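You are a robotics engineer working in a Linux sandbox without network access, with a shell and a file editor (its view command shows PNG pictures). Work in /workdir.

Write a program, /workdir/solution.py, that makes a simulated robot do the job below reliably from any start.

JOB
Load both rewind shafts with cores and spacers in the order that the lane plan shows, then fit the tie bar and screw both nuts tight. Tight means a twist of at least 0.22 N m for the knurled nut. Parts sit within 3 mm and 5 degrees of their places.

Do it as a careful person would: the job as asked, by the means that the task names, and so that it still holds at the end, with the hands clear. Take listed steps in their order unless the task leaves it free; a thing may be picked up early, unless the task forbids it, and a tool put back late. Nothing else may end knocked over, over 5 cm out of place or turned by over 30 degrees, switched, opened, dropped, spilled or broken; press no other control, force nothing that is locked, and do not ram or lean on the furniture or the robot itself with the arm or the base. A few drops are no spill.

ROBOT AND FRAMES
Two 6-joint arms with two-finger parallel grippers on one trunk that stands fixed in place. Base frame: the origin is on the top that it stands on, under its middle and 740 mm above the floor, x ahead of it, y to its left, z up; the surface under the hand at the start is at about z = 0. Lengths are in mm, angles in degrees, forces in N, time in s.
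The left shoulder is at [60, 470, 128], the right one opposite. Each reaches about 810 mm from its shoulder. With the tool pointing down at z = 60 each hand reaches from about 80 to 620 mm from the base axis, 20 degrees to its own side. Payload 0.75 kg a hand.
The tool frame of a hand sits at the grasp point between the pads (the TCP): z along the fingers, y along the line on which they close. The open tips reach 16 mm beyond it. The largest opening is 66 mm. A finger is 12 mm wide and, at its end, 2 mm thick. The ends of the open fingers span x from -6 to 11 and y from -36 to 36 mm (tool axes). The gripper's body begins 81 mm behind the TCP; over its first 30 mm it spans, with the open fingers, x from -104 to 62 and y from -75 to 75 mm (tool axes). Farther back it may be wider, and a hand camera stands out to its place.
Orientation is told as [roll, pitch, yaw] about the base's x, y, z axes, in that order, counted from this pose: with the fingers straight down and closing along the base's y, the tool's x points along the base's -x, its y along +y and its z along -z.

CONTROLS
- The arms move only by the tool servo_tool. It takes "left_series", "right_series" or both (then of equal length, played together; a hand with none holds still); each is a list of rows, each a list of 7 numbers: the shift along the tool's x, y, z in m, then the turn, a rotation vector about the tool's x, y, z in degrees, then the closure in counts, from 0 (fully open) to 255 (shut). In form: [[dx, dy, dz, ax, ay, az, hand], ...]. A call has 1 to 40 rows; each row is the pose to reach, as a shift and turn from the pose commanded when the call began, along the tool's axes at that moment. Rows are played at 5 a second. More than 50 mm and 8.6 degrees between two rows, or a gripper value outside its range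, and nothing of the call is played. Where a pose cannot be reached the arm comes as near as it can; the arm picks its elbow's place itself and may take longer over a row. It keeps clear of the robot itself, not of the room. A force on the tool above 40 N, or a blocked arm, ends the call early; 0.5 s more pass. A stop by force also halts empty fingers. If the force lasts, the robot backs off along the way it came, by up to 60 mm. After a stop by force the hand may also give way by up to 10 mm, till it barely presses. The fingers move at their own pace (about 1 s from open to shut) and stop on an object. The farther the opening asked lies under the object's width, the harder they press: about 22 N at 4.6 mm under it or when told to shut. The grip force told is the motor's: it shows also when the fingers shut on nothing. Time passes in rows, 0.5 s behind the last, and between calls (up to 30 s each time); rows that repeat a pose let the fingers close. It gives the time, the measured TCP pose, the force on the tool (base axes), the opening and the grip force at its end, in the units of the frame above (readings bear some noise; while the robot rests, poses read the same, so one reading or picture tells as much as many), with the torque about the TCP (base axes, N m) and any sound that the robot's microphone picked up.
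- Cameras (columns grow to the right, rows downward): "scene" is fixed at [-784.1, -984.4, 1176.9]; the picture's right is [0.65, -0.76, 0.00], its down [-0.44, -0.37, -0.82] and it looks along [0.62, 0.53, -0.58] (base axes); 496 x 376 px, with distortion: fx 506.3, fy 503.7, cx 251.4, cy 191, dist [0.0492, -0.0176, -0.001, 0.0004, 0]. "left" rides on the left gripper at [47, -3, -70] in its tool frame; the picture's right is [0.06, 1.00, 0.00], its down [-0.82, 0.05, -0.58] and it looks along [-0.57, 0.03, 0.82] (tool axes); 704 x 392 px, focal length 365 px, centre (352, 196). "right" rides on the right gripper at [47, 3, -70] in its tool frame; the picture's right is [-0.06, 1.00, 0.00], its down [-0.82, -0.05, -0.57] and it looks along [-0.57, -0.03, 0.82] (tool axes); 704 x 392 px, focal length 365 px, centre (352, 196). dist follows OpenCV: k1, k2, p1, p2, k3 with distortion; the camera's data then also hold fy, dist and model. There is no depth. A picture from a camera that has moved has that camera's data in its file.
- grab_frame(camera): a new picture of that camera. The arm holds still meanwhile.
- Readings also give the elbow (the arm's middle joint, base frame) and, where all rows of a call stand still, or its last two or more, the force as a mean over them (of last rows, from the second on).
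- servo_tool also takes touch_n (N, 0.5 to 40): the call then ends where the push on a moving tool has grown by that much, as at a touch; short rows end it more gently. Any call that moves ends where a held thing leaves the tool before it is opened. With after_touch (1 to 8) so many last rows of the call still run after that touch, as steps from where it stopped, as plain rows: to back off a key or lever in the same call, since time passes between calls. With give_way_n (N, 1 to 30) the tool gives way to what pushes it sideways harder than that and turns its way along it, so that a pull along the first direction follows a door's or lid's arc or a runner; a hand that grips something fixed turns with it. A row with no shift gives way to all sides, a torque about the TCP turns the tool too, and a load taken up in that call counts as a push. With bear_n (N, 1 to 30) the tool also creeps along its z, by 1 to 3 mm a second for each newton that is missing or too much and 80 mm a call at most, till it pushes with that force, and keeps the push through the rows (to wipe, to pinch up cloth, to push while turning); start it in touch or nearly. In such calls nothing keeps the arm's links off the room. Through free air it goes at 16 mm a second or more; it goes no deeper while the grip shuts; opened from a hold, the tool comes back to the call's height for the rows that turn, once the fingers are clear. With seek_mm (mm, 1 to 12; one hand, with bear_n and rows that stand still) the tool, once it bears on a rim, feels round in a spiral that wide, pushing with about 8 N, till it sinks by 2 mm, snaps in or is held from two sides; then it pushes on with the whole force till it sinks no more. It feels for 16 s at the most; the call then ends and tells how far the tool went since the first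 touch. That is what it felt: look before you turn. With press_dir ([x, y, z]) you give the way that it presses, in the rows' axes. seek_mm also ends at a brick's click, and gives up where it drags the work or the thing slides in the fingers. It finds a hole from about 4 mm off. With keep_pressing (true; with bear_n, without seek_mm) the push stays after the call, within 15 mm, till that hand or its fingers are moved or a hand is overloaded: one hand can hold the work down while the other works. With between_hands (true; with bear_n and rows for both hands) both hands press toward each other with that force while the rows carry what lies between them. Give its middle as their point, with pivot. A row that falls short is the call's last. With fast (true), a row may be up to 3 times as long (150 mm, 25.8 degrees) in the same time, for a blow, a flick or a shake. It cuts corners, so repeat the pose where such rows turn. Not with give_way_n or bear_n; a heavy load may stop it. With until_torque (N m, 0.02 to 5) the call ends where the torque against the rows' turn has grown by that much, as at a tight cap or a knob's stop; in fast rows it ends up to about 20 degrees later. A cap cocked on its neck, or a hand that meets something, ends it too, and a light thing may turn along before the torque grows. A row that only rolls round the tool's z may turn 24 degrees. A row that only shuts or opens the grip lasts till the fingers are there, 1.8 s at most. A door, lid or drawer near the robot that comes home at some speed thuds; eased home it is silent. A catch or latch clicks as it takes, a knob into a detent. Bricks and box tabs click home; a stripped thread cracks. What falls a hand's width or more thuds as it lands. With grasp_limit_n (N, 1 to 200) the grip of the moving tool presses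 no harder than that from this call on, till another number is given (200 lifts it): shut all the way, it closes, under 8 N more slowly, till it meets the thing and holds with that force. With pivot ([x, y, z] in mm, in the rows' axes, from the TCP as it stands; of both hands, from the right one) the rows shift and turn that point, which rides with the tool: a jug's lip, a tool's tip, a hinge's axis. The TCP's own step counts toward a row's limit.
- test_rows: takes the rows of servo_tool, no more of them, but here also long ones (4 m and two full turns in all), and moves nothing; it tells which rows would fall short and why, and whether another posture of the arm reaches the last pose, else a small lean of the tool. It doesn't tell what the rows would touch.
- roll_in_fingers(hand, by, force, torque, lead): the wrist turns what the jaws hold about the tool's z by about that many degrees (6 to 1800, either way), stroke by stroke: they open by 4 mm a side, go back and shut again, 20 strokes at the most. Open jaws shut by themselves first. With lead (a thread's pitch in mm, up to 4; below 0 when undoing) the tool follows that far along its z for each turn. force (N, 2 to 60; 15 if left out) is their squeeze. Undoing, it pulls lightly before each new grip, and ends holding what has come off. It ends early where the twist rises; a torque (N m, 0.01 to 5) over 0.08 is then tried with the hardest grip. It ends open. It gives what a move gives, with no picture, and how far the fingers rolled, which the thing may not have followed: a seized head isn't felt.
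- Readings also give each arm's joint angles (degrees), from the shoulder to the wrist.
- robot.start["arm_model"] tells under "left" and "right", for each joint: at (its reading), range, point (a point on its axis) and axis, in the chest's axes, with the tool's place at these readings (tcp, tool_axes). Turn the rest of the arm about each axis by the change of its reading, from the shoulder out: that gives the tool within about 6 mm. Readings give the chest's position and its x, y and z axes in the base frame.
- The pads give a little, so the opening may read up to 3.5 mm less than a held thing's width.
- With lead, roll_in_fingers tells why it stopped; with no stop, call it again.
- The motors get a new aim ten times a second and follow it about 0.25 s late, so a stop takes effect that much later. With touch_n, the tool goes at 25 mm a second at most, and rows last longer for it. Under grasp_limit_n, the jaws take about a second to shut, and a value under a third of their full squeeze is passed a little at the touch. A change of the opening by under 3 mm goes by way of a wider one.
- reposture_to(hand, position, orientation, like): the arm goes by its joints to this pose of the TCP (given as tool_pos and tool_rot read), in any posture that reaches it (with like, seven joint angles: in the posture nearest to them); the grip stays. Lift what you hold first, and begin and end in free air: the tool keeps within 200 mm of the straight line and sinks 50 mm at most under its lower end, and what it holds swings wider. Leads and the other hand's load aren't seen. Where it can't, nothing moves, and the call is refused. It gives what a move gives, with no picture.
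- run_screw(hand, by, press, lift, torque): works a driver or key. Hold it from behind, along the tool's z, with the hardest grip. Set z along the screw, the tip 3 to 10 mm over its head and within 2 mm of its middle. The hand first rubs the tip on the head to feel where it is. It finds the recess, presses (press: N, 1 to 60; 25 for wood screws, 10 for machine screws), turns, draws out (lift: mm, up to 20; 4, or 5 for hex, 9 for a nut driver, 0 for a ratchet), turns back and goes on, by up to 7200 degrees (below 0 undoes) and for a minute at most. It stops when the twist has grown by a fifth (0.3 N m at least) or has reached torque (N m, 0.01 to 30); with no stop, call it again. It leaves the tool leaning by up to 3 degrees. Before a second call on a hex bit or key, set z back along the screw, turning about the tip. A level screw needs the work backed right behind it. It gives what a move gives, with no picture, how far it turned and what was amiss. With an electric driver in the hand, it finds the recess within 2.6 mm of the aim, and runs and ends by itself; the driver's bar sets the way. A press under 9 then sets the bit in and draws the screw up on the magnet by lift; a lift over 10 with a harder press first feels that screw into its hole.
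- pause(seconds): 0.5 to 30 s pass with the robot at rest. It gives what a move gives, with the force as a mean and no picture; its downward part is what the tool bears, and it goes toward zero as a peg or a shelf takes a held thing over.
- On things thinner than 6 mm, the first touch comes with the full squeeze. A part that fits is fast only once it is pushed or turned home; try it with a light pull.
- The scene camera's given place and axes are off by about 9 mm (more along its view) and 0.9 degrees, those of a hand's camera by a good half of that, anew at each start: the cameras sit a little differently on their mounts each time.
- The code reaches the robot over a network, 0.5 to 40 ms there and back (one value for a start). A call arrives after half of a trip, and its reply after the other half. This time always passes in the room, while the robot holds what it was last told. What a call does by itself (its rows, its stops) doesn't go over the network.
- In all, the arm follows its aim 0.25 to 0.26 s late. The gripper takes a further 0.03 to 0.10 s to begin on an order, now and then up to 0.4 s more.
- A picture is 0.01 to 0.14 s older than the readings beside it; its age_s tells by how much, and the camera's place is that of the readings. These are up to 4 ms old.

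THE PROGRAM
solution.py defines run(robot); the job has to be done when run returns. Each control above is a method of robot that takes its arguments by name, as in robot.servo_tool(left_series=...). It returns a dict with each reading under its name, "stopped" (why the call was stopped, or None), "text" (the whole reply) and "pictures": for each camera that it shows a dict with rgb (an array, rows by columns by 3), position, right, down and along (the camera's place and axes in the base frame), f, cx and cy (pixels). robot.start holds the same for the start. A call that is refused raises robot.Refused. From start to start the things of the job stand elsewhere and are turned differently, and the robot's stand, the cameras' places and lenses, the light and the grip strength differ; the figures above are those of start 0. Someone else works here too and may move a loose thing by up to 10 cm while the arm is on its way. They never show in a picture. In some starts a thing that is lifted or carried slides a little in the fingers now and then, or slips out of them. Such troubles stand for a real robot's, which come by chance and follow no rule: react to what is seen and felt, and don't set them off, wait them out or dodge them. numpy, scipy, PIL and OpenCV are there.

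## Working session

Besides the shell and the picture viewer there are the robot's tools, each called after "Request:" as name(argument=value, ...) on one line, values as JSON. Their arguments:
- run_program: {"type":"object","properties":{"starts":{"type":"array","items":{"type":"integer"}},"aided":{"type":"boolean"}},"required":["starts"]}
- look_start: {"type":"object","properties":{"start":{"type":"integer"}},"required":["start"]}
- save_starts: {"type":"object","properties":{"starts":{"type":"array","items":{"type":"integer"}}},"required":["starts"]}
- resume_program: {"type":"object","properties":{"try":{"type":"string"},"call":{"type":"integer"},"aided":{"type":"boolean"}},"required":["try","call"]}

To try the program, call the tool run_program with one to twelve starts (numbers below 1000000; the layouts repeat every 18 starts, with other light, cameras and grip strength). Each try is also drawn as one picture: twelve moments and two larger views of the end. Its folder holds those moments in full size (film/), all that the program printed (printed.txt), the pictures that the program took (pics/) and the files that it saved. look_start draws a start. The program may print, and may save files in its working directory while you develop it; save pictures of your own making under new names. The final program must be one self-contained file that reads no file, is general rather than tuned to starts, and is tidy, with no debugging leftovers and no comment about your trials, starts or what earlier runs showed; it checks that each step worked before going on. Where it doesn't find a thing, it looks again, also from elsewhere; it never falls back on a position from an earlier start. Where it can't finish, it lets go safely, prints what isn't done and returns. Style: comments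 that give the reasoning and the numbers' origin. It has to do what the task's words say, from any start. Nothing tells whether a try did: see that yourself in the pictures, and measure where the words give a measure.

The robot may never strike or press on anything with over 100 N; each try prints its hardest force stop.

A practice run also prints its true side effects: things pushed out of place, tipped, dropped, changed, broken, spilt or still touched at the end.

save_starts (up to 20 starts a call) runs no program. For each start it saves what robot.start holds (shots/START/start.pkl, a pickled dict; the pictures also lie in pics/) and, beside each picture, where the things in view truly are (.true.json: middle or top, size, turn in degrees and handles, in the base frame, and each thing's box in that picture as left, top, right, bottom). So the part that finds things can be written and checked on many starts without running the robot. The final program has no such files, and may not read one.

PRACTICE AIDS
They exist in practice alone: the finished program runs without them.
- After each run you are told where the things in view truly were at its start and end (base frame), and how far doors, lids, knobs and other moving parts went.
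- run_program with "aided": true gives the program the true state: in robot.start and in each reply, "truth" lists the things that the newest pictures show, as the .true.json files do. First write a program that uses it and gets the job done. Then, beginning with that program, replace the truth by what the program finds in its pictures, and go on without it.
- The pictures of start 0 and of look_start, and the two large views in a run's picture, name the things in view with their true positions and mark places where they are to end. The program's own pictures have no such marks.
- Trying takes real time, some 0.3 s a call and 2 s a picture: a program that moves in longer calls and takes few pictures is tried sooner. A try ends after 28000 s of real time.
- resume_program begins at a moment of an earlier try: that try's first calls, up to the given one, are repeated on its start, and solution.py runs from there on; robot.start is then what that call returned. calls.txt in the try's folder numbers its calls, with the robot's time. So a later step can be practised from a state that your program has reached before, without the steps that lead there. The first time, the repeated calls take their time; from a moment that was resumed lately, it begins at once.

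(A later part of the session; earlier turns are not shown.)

```bash
cd /workdir && ls . src dev runs && cat src/10_head.py src/20_kin.py
```

```text
.:
dev
pics
runs
shots
solution.py
src
start0

dev:
base.py
cal1.pkl
cal1.py
cal2.pkl
cal2.py
cal3.pkl
cal3.py
cal4.py
cal5.py
cover.py
dims.py
dims2.py
dims3.py
fing.py
kin.py
m.py
mont.py
plot.py
rec.py
vis.py

runs:
002_start1
003_start0
004_start0
004_start14
004_start17
004_start7
005_start6
005_start8
006_start1
006_start10
006_start11
006_start12
006_start13
006_start2
006_start3
006_start4
006_start5
006_start6
006_start8
006_start9

src:
10_head.py
20_kin.py
50_arm.py
"""Load two rewind shafts by the lane plan, fit the tie bar and tighten both nuts.

The arms' readings are off by degrees, so the program first surveys the table with both hand
cameras and fits each arm's errors to the round parts that it sees. All later moves go through
that fit. Every part is looked at again just before it is gripped, measured in the fingers
before it is fitted, and checked once it has been let go.

Lengths are in mm and angles in degrees, in the base frame unless said otherwise.
"""
import itertools
from collections import namedtuple

import cv2
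import numpy as np
from numpy.linalg import norm
from scipy.ndimage import gaussian_filter1d
from scipy.optimize import least_squares
from scipy.spatial.transform import Rotation

# ---------------------------------------------------------------------------------------------
# The things of the job, as measured in the hand cameras' pictures
# ---------------------------------------------------------------------------------------------

# A round thing's outline: a tube with these radii and this height, whose foot lies at `foot`.
Round = namedtuple('Round', 'name colour outer inner height foot')
CORES = {h: Round(f'core {h} mm', 'brown', 23.5, 19.6, h, 0) for h in (15, 22, 30)}
SPACERS = {colour: Round(f'spacer {h} mm', colour, 26.0, 19.6, h, 0)
           for colour, h in (('yellow', 15), ('blue', 22), ('red', 30))}
NUT = Round('nut', 'black', 18.0, 0, 12, 5)            # the knurled head, on a 5 mm hub
COLLARS = {'A': Round('collar A', 'green', 34.0, 0, 5.5, 13),
           'B': Round('collar B', 'black', 34.0, 0, 5.5, 13)}
ROUNDS = [*CORES.values(), *SPACERS.values(), NUT, *COLLARS.values()]

SHAFT_PITCH = 116.0                # between the shafts, and between the bar's holes
SHAFT_RADIUS = 19.0                # it tapers to 15.5 over its last 10 mm
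SEAT_Z, SHAFT_TOP_Z, STUD_TOP_Z = 18.5, 122.5, 146.5
PLATE_HALF = np.array([115.0, 55.0, 6.5])
BAR_HALF = np.array([84.0, 17.0, 6.0])
BAR_HOLE_RADIUS = 6.0
THREAD_LEAD = 1.5                  # M10
BOARD_LEAN = 27.0                  # the lane plan and the leaflet lean back from the upright

X, Y, Z = np.eye(3)


class Trouble(Exception):
    """A step did not work."""


# ---------------------------------------------------------------------------------------------
# Geometry and kinematics
# ---------------------------------------------------------------------------------------------

# Link sizes from robot.start["arm_model"]. The left arm is the right one's mirror image.
SIDES = ('left', 'right')
MIRROR = {'left': -1, 'right': 1}
SHOULDER = {'left': np.array([60.0, 470.0, 128.0]), 'right': np.array([60.0, -470.0, 128.0])}
UPPER_ARM = np.array([59.55, 0.0, 300.0])
FOREARM, WRIST_TO_TCP = 300.0, 199.7
JOINT_LOW = np.array([-170, -95, 20, -170, 10, -168])      # some degrees inside the true ranges,
JOINT_HIGH = np.array([170, 66, 168, 170, 122, 168])       # and short of a stretched elbow
FINGERS_DOWN = np.diag([-1.0, 1.0, -1.0])


def turn(axis, degrees):
    """Matrix of a turn about a unit axis; an array of angles gives an array of matrices."""
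    angle = np.radians(degrees)[..., None, None]
    cross = np.array([[0, -axis[2], axis[1]], [axis[2], 0, -axis[0]], [-axis[1], axis[0], 0]])
    return np.eye(3) + np.sin(angle) * cross + (1 - np.cos(angle)) * (cross @ cross)


def from_rotvec(degrees):
    return cv2.Rodrigues(np.radians(np.array(degrees, float)))[0]


def to_rotvec(matrix):
    return Rotation.from_matrix(matrix).as_rotvec(degrees=True)


def unit(vector):
    return vector / norm(vector, axis=-1, keepdims=True)


def bearing(vector):
    return np.degrees(np.arctan2(vector[1], vector[0]))


def wrapped(degrees, period=360):
    return (degrees + period / 2) % period - period / 2


def at_height(place, z):
    return np.array([place[0], place[1], z], float)


def hand_axes(yaw, lean=0.0):
    """Tool axes with the camera looking toward `yaw` and the fingers leaning that way."""
    return turn(Z, yaw) @ turn(Y, -lean) @ FINGERS_DOWN


def link_frames(side, q):
    """Places of the elbow and the wrist, and the axes after each joint, for angles (..., 6)."""
    m = MIRROR[side]
    frames = [np.eye(3)]
    for i, axis in enumerate((m * Z, Y, Y, m * Z, Y, m * Z)):
        frames.append(frames[-1] @ turn(axis, q[..., i]))
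    elbow = SHOULDER[side] + frames[2] @ UPPER_ARM
    return elbow, elbow + FOREARM * frames[3][..., 2], frames[1:]


def forward(side, q):
    """The TCP's place and axes as the robot reads them."""
    _, wrist, frames = link_frames(side, q)
    return wrist + WRIST_TO_TCP * frames[5][..., 2], frames[5]


def inverse(side, place, axes):
    """Joint angles for a pose as read, elbow up. Out of reach, the arm comes out stretched."""
    m = MIRROR[side]
    wrist = place - WRIST_TO_TCP * axes[:, 2] - SHOULDER[side]
    span, upper = norm(wrist), norm(UPPER_ARM)
    crank = np.degrees(np.arctan2(UPPER_ARM[0], UPPER_ARM[2]))
    bend, lift = np.degrees(np.arccos(np.clip(
        [(span ** 2 - upper ** 2 - FOREARM ** 2) / (2 * upper * FOREARM),
         (span ** 2 + upper ** 2 - FOREARM ** 2) / (2 * upper * span)], -1, 1)))
    waist = bearing(wrist)
    shoulder = np.degrees(np.arctan2(norm(wrist[:2]), wrist[2])) - lift - crank
    elbow = bend + crank
    rest = (turn(Z, waist) @ turn(Y, shoulder + elbow)).T @ axes
    return np.array([m * waist, shoulder, elbow, m * bearing(rest[:, 2]),
                     np.degrees(np.arccos(np.clip(rest[2, 2], -1, 1))),
                     m * bearing([-rest[2, 0], rest[2, 1]])])


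def reachable(q):
    return bool(np.all((q >= JOINT_LOW) & (q <= JOINT_HIGH)))


class ArmErrors:
    """How an arm and its camera truly stand against their readings; `World.adjust` fits it."""

    # Expected size of each value: the joints' zeros (the wrist's give the 2 to 6 degrees that
    # the task tells of), their sag per 100 mm of the hand's lever, the stand's shift and tilt,
    # and the camera's shift and turn on its mount.
    SPREAD = np.array([0.6, 0.4, 0.6, 2.5, 2.5, 2.5, 0.08, 0.15, 0.5, 0.5,
                       5, 3, 3, 0.3, 0.3, 3.5, 3.5, 5.5, 0.4, 0.4, 0.4])

    def __init__(self, side, camera_place, camera_axes, values=None):
        self.side, self.given_mount = side, (camera_place, camera_axes)
        self.values = np.zeros(len(self.SPREAD)) if values is None else values
        self.zeros, self.sag, self.shift, tilt, moved, turned = np.split(
            self.values, [6, 10, 13, 15, 18])
        self.tilt = from_rotvec([*tilt, 0])
        self.mount = camera_place + moved, from_rotvec(turned) @ camera_axes   # tool frame

    def changed(self, step):
        return ArmErrors(self.side, *self.given_mount, self.values + step)

    def joint_errors(self, q):
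        elbow, wrist, frames = link_frames(self.side, q)
        hand = wrist + 85 * frames[5][..., 2]               # about the hand's centre of mass
        joints = ((SHOULDER[self.side], frames[1][..., 1], 400), (elbow, frames[2][..., 1], 280),
                  (wrist, frames[3][..., 2], 0), (wrist, frames[4][..., 1], 0))
        errors = np.zeros(np.shape(q)) + self.zeros
        for i, (point, axis, usual) in enumerate(joints):
            arm = hand - point
            lever = arm[..., 0] * axis[..., 1] - arm[..., 1] * axis[..., 0]
            errors[..., i + 1] += self.sag[i] * (lever - usual) / 100
        return errors

    def tool(self, q):
        """The TCP's true place and axes at these joint readings."""
        place, axes = forward(self.side, q + self.joint_errors(q))
        foot = SHOULDER[self.side]
        return foot + self.shift + (place - foot) @ self.tilt.T, self.tilt @ axes

    def camera(self, q):
        place, axes = self.tool(q)
        return place + axes @ self.mount[0], axes @ self.mount[1]

    def joints(self, place, axes):
        """The joint readings at which the TCP truly has this pose."""
        foot = SHOULDER[self.side]
        q = inverse(self.side, foot + (place - foot - self.shift) @ self.tilt, self.tilt.T @ axes)
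        return q - self.joint_errors(q - self.zeros)
```

```bash
cd /workdir && cat src/50_arm.py dev/rec.py dev/vis.py dev/fing.py dev/m.py; cat solution.py | tail -70
```

```text
# ---------------------------------------------------------------------------------------------
# Moving an arm
# ---------------------------------------------------------------------------------------------

OPEN, SHUT = 0, 255
FULL_GAP = 66.0
PINCH = np.array([3.5, 0.0, 15.0])     # the fingers toe in, so they grip here, at their tips


class Arm:
    """One arm, moved by joint angles, with its friction allowed for.

    A joint stays put till its command has run ahead by `drag`, and hangs off it by `hang`.
    Both begin at what the readings show on average, and are learnt further in each free move.
    """

    def __init__(self, robot, side, world):
        self.robot, self.side, self.world = robot, side, world
        self.hang = np.array([0.0, 0.5, -0.2, 0.0, 0.65, 0.0])
        self.drag = np.array([0.2, 0.8, 0.4, 0.3, 0.2, 0.3])
        self.doubt = np.tile(np.diag([0.6, 0.4]), (6, 1, 1))     # of those two, against the noise
        self.heading = np.zeros(6)         # which way each joint last went, from -1 to 1
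        self.grip = OPEN
        self.read(robot.start)
        self.command = self.q - self.hang * [0, 0, 0, 0, 1, 0]   # at rest only the wrist hangs

    def read(self, reply):
        self.reply = reply
        self.q = inverse(self.side, *read_pose(reply, self.side))
        self.gap = reply[f'{self.side}_finger_gap']

    @property
    def errors(self):
        return self.world.errors[self.side]

    def pose(self, point=PINCH):
        """Where this point of the tool truly is, and the tool's axes."""
        place, axes = self.errors.tool(self.q)
        return place + axes @ point, axes

    def joints(self, place, axes, point=PINCH):
        return self.errors.joints(place - axes @ point, axes)

    def play(self, commands, **options):
        """Play joint commands as rows. False if the call ended early."""
        place, axes = forward(self.side, self.command)
        places, turns = forward(self.side, np.array(commands))
        rows = np.c_[(places - place) @ axes / 1000, to_rotvec(axes.T @ turns)]
        rows = [[*row, self.grip] for row in rows.tolist()]
        self.read(self.robot.servo_tool(**{f'{self.side}_series': rows}, **options))
        whole = not self.reply['stopped'] and 'out of reach' not in self.reply['text']
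        self.command = np.array(commands[-1]) if whole else self.q.copy()
        return whole

    def follow(self, path, speed=35.0, learn=True):
        """Go through these joint angles at `speed` mm a row. False if it was stopped."""
        stops, last = [self.command], self.q
        for q in path:
            self.heading = np.clip(self.heading + 2 * (q - last) / self.drag, -1, 1)
            stops.append(q - self.hang + self.drag * self.heading)
            last = q
        stops = np.clip(stops, JOINT_LOW - 4, JOINT_HIGH + 3)
        places, turns = forward(self.side, stops)
        angles = norm(to_rotvec(turns[:-1].transpose(0, 2, 1) @ turns[1:]), axis=1)
        # A row may turn 8.6 degrees. The last two rows are short, so that nothing overshoots.
        cost = np.r_[0, np.cumsum(np.maximum(norm(np.diff(places, axis=0), axis=1) / speed,
                                             angles / 7.5) + 1e-6)]
        steps = np.r_[np.ones(int(cost[-1] + 0.2)), 0.6, 0.25, 0]
        marks = np.cumsum(steps) / steps.sum() * cost[-1]
        rows = np.array([np.interp(marks, cost, column) for column in stops.T]).T
        # 22 rows keep a call's rotation vectors under half a turn.
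        for part in np.array_split(rows, -(-len(rows) // 22)):
            if not self.play(part):
                return False
        if learn:
            self.learn_friction()
        return True

    def learn_friction(self):
        """One step of recursive least squares on: reading - command = hang - drag * heading."""
        for j in range(6):
            terms = np.array([1.0, -self.heading[j]])
            miss = self.q[j] - self.command[j] - terms @ (self.hang[j], self.drag[j])
            gain = self.doubt[j] @ terms / (1 + terms @ self.doubt[j] @ terms)
            self.hang[j] += gain[0] * np.clip(miss, -1, 1)
            self.drag[j] = np.clip(self.drag[j] + gain[1] * np.clip(miss, -1, 1), 0.1, 1.5)
            self.doubt[j] += np.diag([0.04, 0.02]) - np.outer(gain, terms @ self.doubt[j])

    def swing(self, q):
        """The straight way in joint angles from here to `q`, in steps of 3 degrees."""
        return np.linspace(self.q, q, int(np.abs(q - self.q).max() / 3) + 2)[1:]

    def shoot(self):
        picture = self.robot.grab_frame(camera=self.side)['pictures'][self.side]
        return Shot(self.side, picture, self.errors.given_mount)


def read_pose(reply, side):
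    angles = Rotation.from_euler('xyz', reply[f'{side}_tool_rot'], degrees=True)
    return np.array(reply[f'{side}_tool_pos']), angles.as_matrix() @ FINGERS_DOWN




# ---- development recorder ----
import pickle, contextlib, traceback, time, sys, builtins
LOG = []
class Rec:
    def __init__(s, robot): s.r = robot; s.start = robot.start; s.Refused = robot.Refused; LOG.append(('start', {}, robot.start))
    def __getattr__(s, n):
        f = getattr(s.r, n)
        def g(**k):
            r = f(**k); LOG.append((n, k, r)); return r
        return g
np.set_printoptions(precision=2, suppress=True, linewidth=200)
_out = None
def dbg(*a):
    global _out
    _out = _out or open('out.txt', 'w')
    t = next((r['time_s'] for n, k, r in LOG[::-1] if 'time_s' in r), 0)
    builtins.print(f'[{len(LOG)-1} {t:.0f}s]', *[np.round(x, 2) if isinstance(x, float) else x for x in a], file=_out, flush=True)
_run = run
def run(robot):
    t0 = time.time(); c0 = time.process_time()
    try: _run(Rec(robot))
    except BaseException:
        dbg(traceback.format_exc()); raise
    finally:
        pickle.dump(LOG, open('log.pkl', 'wb')); dbg('real', time.time() - t0, 'cpu', time.process_time() - c0)
import numpy as np, cv2
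from scipy.optimize import least_squares
from scipy.ndimage import map_coordinates, gaussian_filter1d
def balance(rgb):
    im=rgb.astype(np.float32); px=im[::4,::4].reshape(-1,3); v=px.max(1)
    grey=px[(v-px.min(1)<0.22*v)&(v>0.6*np.percentile(v,95))]
    return im/np.median(grey,axis=0)
def masks(im):
    h,s,v=cv2.split(cv2.cvtColor(cv2.GaussianBlur(im,(0,0),0.7),cv2.COLOR_RGB2HSV))
    c=s*v>0.07
    return dict(brown=c&(h>18)&(h<45)&(s>0.2)&(s<0.66), yellow=c&(h>38)&(h<65)&(s>0.55), red=c&((h<12)|(h>340))&(s>0.45),
      blue=c&(h>205)&(h<235)&(s>0.5), green=c&(h>115)&(h<165)&(s>0.35), black=(v<0.5)&(s*v<0.09))
def sample(im,uv):
    return cv2.remap(im,uv[...,0].astype(np.float32),uv[...,1].astype(np.float32),cv2.INTER_LINEAR,borderMode=cv2.BORDER_REPLICATE)
def edges(im,m):
    out=[]
    for c in cv2.findContours(m.astype(np.uint8),cv2.RETR_LIST,cv2.CHAIN_APPROX_NONE)[0]:
        if len(c)<20: continue
        c=gaussian_filter1d(c[:,0].astype(float),1.5,axis=0,mode='wrap'); t=np.roll(c,-1,0)-np.roll(c,1,0)
        n=np.c_[-t[:,1],t[:,0]]/(np.linalg.norm(t,axis=1)[:,None]+1e-9)
        d=np.arange(-2,3.01,0.25)
        P=sample(im,c[:,None]+d[None,:,None]*n[:,None]); a=P[:,0]; b=P[:,-1]; w=a-b
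        f=np.clip(((P-b[:,None])*w[:,None]).sum(2)/((w*w).sum(1)[:,None]+1e-9),0,1)
        e=c+n*(d[0]+0.25*(f.sum(1)-0.5))[:,None]
        ok=(b.min(1)>0.42)&(np.ptp(b,axis=1)<0.15)&(e>2).all(1)&(e[:,0]<im.shape[1]-3)&(e[:,1]<im.shape[0]-3)&(np.linalg.norm(w,axis=1)>0.15)
        out.append(np.c_[e,n][ok])
    return np.vstack(out) if out else np.zeros((0,4))
F=365.2
def rays(uv,f=F): return np.c_[(uv[:,0]+0.5-352)/f,(uv[:,1]+0.5-196)/f,np.ones(len(uv))]
def tube(o,d,c,R,r,h):
    """o,d in a frame whose z is the axis; c mid centre. returns outer, inner residual in px"""
    s=d[:,:2]/d[:,2:]; m=o[:2]-c[:2]+s*(c[2]-o[2])
    t=np.clip(-(m*s).sum(1)/((s*s).sum(1)+1e-12),-h/2,h/2); a=m+s*t[:,None]
    t2=np.sign((m*s).sum(1))*h/2; b=m+s*t2[:,None]
    res=[]
    for p,rad,tt in((a,R,t),(b,r,t2)):
        l=np.linalg.norm(p,axis=1); k=(p*s).sum(1)/l
        res.append((l-rad)/np.sqrt(1+k*k)*F/np.abs((c[2]+tt-o[2])/d[:,2]))
    return res
def both(*a):
    x,y=tube(*a); return np.where(abs(x)<abs(y),x,-y)
import sys; sys.path.insert(0,'dev')
from cal2 import *
def corners(g):
    """g: grey, balanced."""
    m=cv2.morphologyEx((g<0.42).astype(np.uint8),cv2.MORPH_OPEN,np.ones((3,3)))
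    n,lab,st,_=cv2.connectedComponentsWithStats(m); out=[]
    for sg,seed in((1,(330,110)),(-1,(330,594))):
        l=np.bincount(lab[270:390,seed[1]-60:seed[1]+60].ravel())[1:].argmax()+1
        e=edges(np.dstack([g]*3),lab==l); e=e[(abs(e[:,0]-352)<290)&(e[:,1]>60)&(e[:,1]<300)]
        tip=e[np.argmax(sg*e[:,0]*0.6-e[:,1]),:2]
        e=e[np.linalg.norm(e[:,:2]-tip,axis=1)<90]; a=np.degrees(np.arctan2(e[:,3],sg*e[:,2])); Ls=[]
        for lo,hi in((-130,-90),(-35,0),(10,45)):
            p=e[(a>lo)&(a<hi),:2].astype(np.float32)
            vx,vy,x,y=cv2.fitLine(p,cv2.DIST_HUBER,0.3,0.01,0.01).ravel(); Ls.append([vy,-vx,vx*y-vy*x])
        for i in(0,1): c=np.cross(Ls[i],Ls[i+1]); out.append(c[:2]/c[2])
    return np.array(out)
if __name__=='__main__':
    C={};tiles=[]
    for s in range(18):
        d=pickle.load(open(f'shots/{s}/start.pkl','rb'))
        for side in('left','right'):
            g=balance(d['pictures'][side]['rgb']).max(2)
            if s in(0,7,14,17):
                L=pickle.load(open(f'runs/004_start{s}/log.pkl','rb')); g=np.percentile([balance(r['pictures'][side]['rgb']).mean(2) for n,k,r,c in L if side in r['pictures']][:15],85,axis=0).astype(np.float32)
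            try: C[s,side]=corners(g)
            except Exception as ex: print(s,side,ex)
    K=list(C)
    def proj(side,m,P):
        cp,cR=mount(side); pc=(P-cp-m[:3])@(rv(m[3:])@cR); return pc[:,:2]/pc[:,2:]*F+[351.5,195.5]
    def pts(x): return np.array([[x[0],-33,x[2]],[x[3],-33,x[5]],[x[0],33,x[2]],[x[3],33,x[5]]])
    def res(x):
        return np.concatenate([np.r_[(proj(k[1],m,pts(x))-C[k]).ravel()/0.4,m/[3,3,4,.4,.4,.4]] for k,m in zip(K,x[6:].reshape(-1,6))])
    for it in range(2):
        f=least_squares(res,np.r_[8,34,16,-4,33,16,np.zeros(6*len(K))],loss='soft_l1' if it==0 else 'linear',f_scale=2); r=abs(f.fun.reshape(-1,14)[:,:8]).max(1)*.4
        print(f.x[:6],r.round(1)); M=f.x[6:].reshape(-1,6)
        if it==0: K=[k for k,e in zip(K,r) if e<2]
    print(M.std(0))
    for k,m in zip(K,M):
        if k[0] in(0,7,14,17): print(k,m,C[k].ravel().round(1))
#!/usr/bin/env python3
"""m.py out cols scale files...  -> montage"""
import sys, numpy as np, cv2, os
out, cols, sc = sys.argv[1], int(sys.argv[2]), float(sys.argv[3])
ims=[]
for f in sys.argv[4:]:
    rot = f.endswith('@'); f=f.rstrip('@')
    im=cv2.imread(f)
    if rot: im=im[::-1,::-1].copy()
    im=cv2.resize(im,None,fx=sc,fy=sc,interpolation=cv2.INTER_CUBIC if sc>1 else cv2.INTER_AREA)
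    cv2.putText(im,os.path.basename(f)[:-4],(3,12),0,0.45,(0,255,255),1)
    ims.append(im)
h=max(i.shape[0] for i in ims); w=max(i.shape[1] for i in ims)
ims=[np.pad(i,((0,h-i.shape[0]+2),(0,w-i.shape[1]+2),(0,0))) for i in ims]
while len(ims)%cols: ims.append(np.zeros_like(ims[0]))
cv2.imwrite('/workdir/pics/'+out+'.png',np.vstack([np.hstack(ims[i:i+cols]) for i in range(0,len(ims),cols)]))
        if learn:
            self.learn_friction()
        return True

    def learn_friction(self):
        """One step of recursive least squares on: reading - command = hang - drag * heading."""
        for j in range(6):
            terms = np.array([1.0, -self.heading[j]])
            miss = self.q[j] - self.command[j] - terms @ (self.hang[j], self.drag[j])
            gain = self.doubt[j] @ terms / (1 + terms @ self.doubt[j] @ terms)
            self.hang[j] += gain[0] * np.clip(miss, -1, 1)
            self.drag[j] = np.clip(self.drag[j] + gain[1] * np.clip(miss, -1, 1), 0.1, 1.5)
            self.doubt[j] += np.diag([0.04, 0.02]) - np.outer(gain, terms @ self.doubt[j])

    def swing(self, q):
        """The straight way in joint angles from here to `q`, in steps of 3 degrees."""
        return np.linspace(self.q, q, int(np.abs(q - self.q).max() / 3) + 2)[1:]

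    def shoot(self):
        picture = self.robot.grab_frame(camera=self.side)['pictures'][self.side]
        return Shot(self.side, picture, self.errors.given_mount)


def read_pose(reply, side):
    angles = Rotation.from_euler('xyz', reply[f'{side}_tool_rot'], degrees=True)
    return np.array(reply[f'{side}_tool_pos']), angles.as_matrix() @ FINGERS_DOWN


SURVEY = ((340, 360, -150, 0), (380, 180, -135, 0), (320, 240, -75, -12), (180, 270, -90, -12), (200, 120, -15, -12), (180, 240, 0, -12), (340, 150, 70, -12), (320, 200, 95, -12), (260, 510, -30, -12))
class W: pass
def run(robot):
    w=W(); w.errors={s:ArmErrors(s,np.zeros(3),np.eye(3)) for s in SIDES}
    arms={s:Arm(robot,s,w) for s in SIDES}
    def go(a,x,y,z,yaw,lean):
        m=-MIRROR[a.side]; p=np.array([x,m*y,z]); q=a.joints(p,hand_axes(m*yaw,lean)); assert reachable(q),q
        ok=a.follow(a.swing(q)); dbg(a.side,ok,a.q-q,a.pose()[0]-p,'hang',a.hang,'drag',a.drag)
    go(arms['right'],260,510,290,0,0)
    for a in arms.values():
        for x,y,yaw,lean in SURVEY:
            go(a,x,y,290,yaw,lean); robot.grab_frame(camera=a.side)
        for v in ((300,270,250,0,15),(290,130,200,-55,20),(300,60,195,-50,0),(330,90,195,-100,0)):
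            go(a,*v); robot.grab_frame(camera=a.side)
        go(a,260,510,290,0,0)


# ---- development recorder ----
import pickle, contextlib, traceback, time, sys, builtins
LOG = []
class Rec:
    def __init__(s, robot): s.r = robot; s.start = robot.start; s.Refused = robot.Refused; LOG.append(('start', {}, robot.start))
    def __getattr__(s, n):
        f = getattr(s.r, n)
        def g(**k):
            r = f(**k); LOG.append((n, k, r)); return r
        return g
np.set_printoptions(precision=2, suppress=True, linewidth=200)
_out = None
def dbg(*a):
    global _out
    _out = _out or open('out.txt', 'w')
    t = next((r['time_s'] for n, k, r in LOG[::-1] if 'time_s' in r), 0)
    builtins.print(f'[{len(LOG)-1} {t:.0f}s]', *[np.round(x, 2) if isinstance(x, float) else x for x in a], file=_out, flush=True)
_run = run
def run(robot):
    t0 = time.time(); c0 = time.process_time()
    try: _run(Rec(robot))
    except BaseException:
        dbg(traceback.format_exc()); raise
    finally:
        pickle.dump(LOG, open('log.pkl', 'wb')); dbg('real', time.time() - t0, 'cpu', time.process_time() - c0)
```

```bash
cd /workdir && ls runs/006_start1 runs/006_start1/pics | head -70; python3 dev/m.py a 3 0.8 $(ls runs/006_start1/pics/*left.png | head -14 | sed 's/$/@/'); python3 dev/m.py b 3 0.8 $(ls runs/006_start1/pics/*right.png | head -14| sed 's/$/@/')
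```

```text
runs/006_start1:
calls.txt
film
film.png
log.pkl
out.txt
pics
printed.txt
solution.py

runs/006_start1/pics:
000_left.json
000_left.png
000_right.json
000_right.png
000_scene.json
000_scene.png
005_left.json
005_left.png
007_left.json
007_left.png
010_left.json
010_left.png
012_left.json
012_left.png
015_left.json
015_left.png
017_left.json
017_left.png
019_left.json
019_left.png
022_left.json
022_left.png
024_left.json
024_left.png
027_left.json
027_left.png
029_left.json
029_left.png
031_left.json
031_left.png
034_left.json
034_left.png
039_right.json
039_right.png
041_right.json
041_right.png
044_right.json
044_right.png
046_right.json
046_right.png
049_right.json
049_right.png
051_right.json
051_right.png
053_right.json
053_right.png
056_right.json
056_right.png
058_right.json
058_right.png
061_right.json
061_right.png
063_right.json
063_right.png
065_right.json
065_right.png
068_right.json
068_right.png
```

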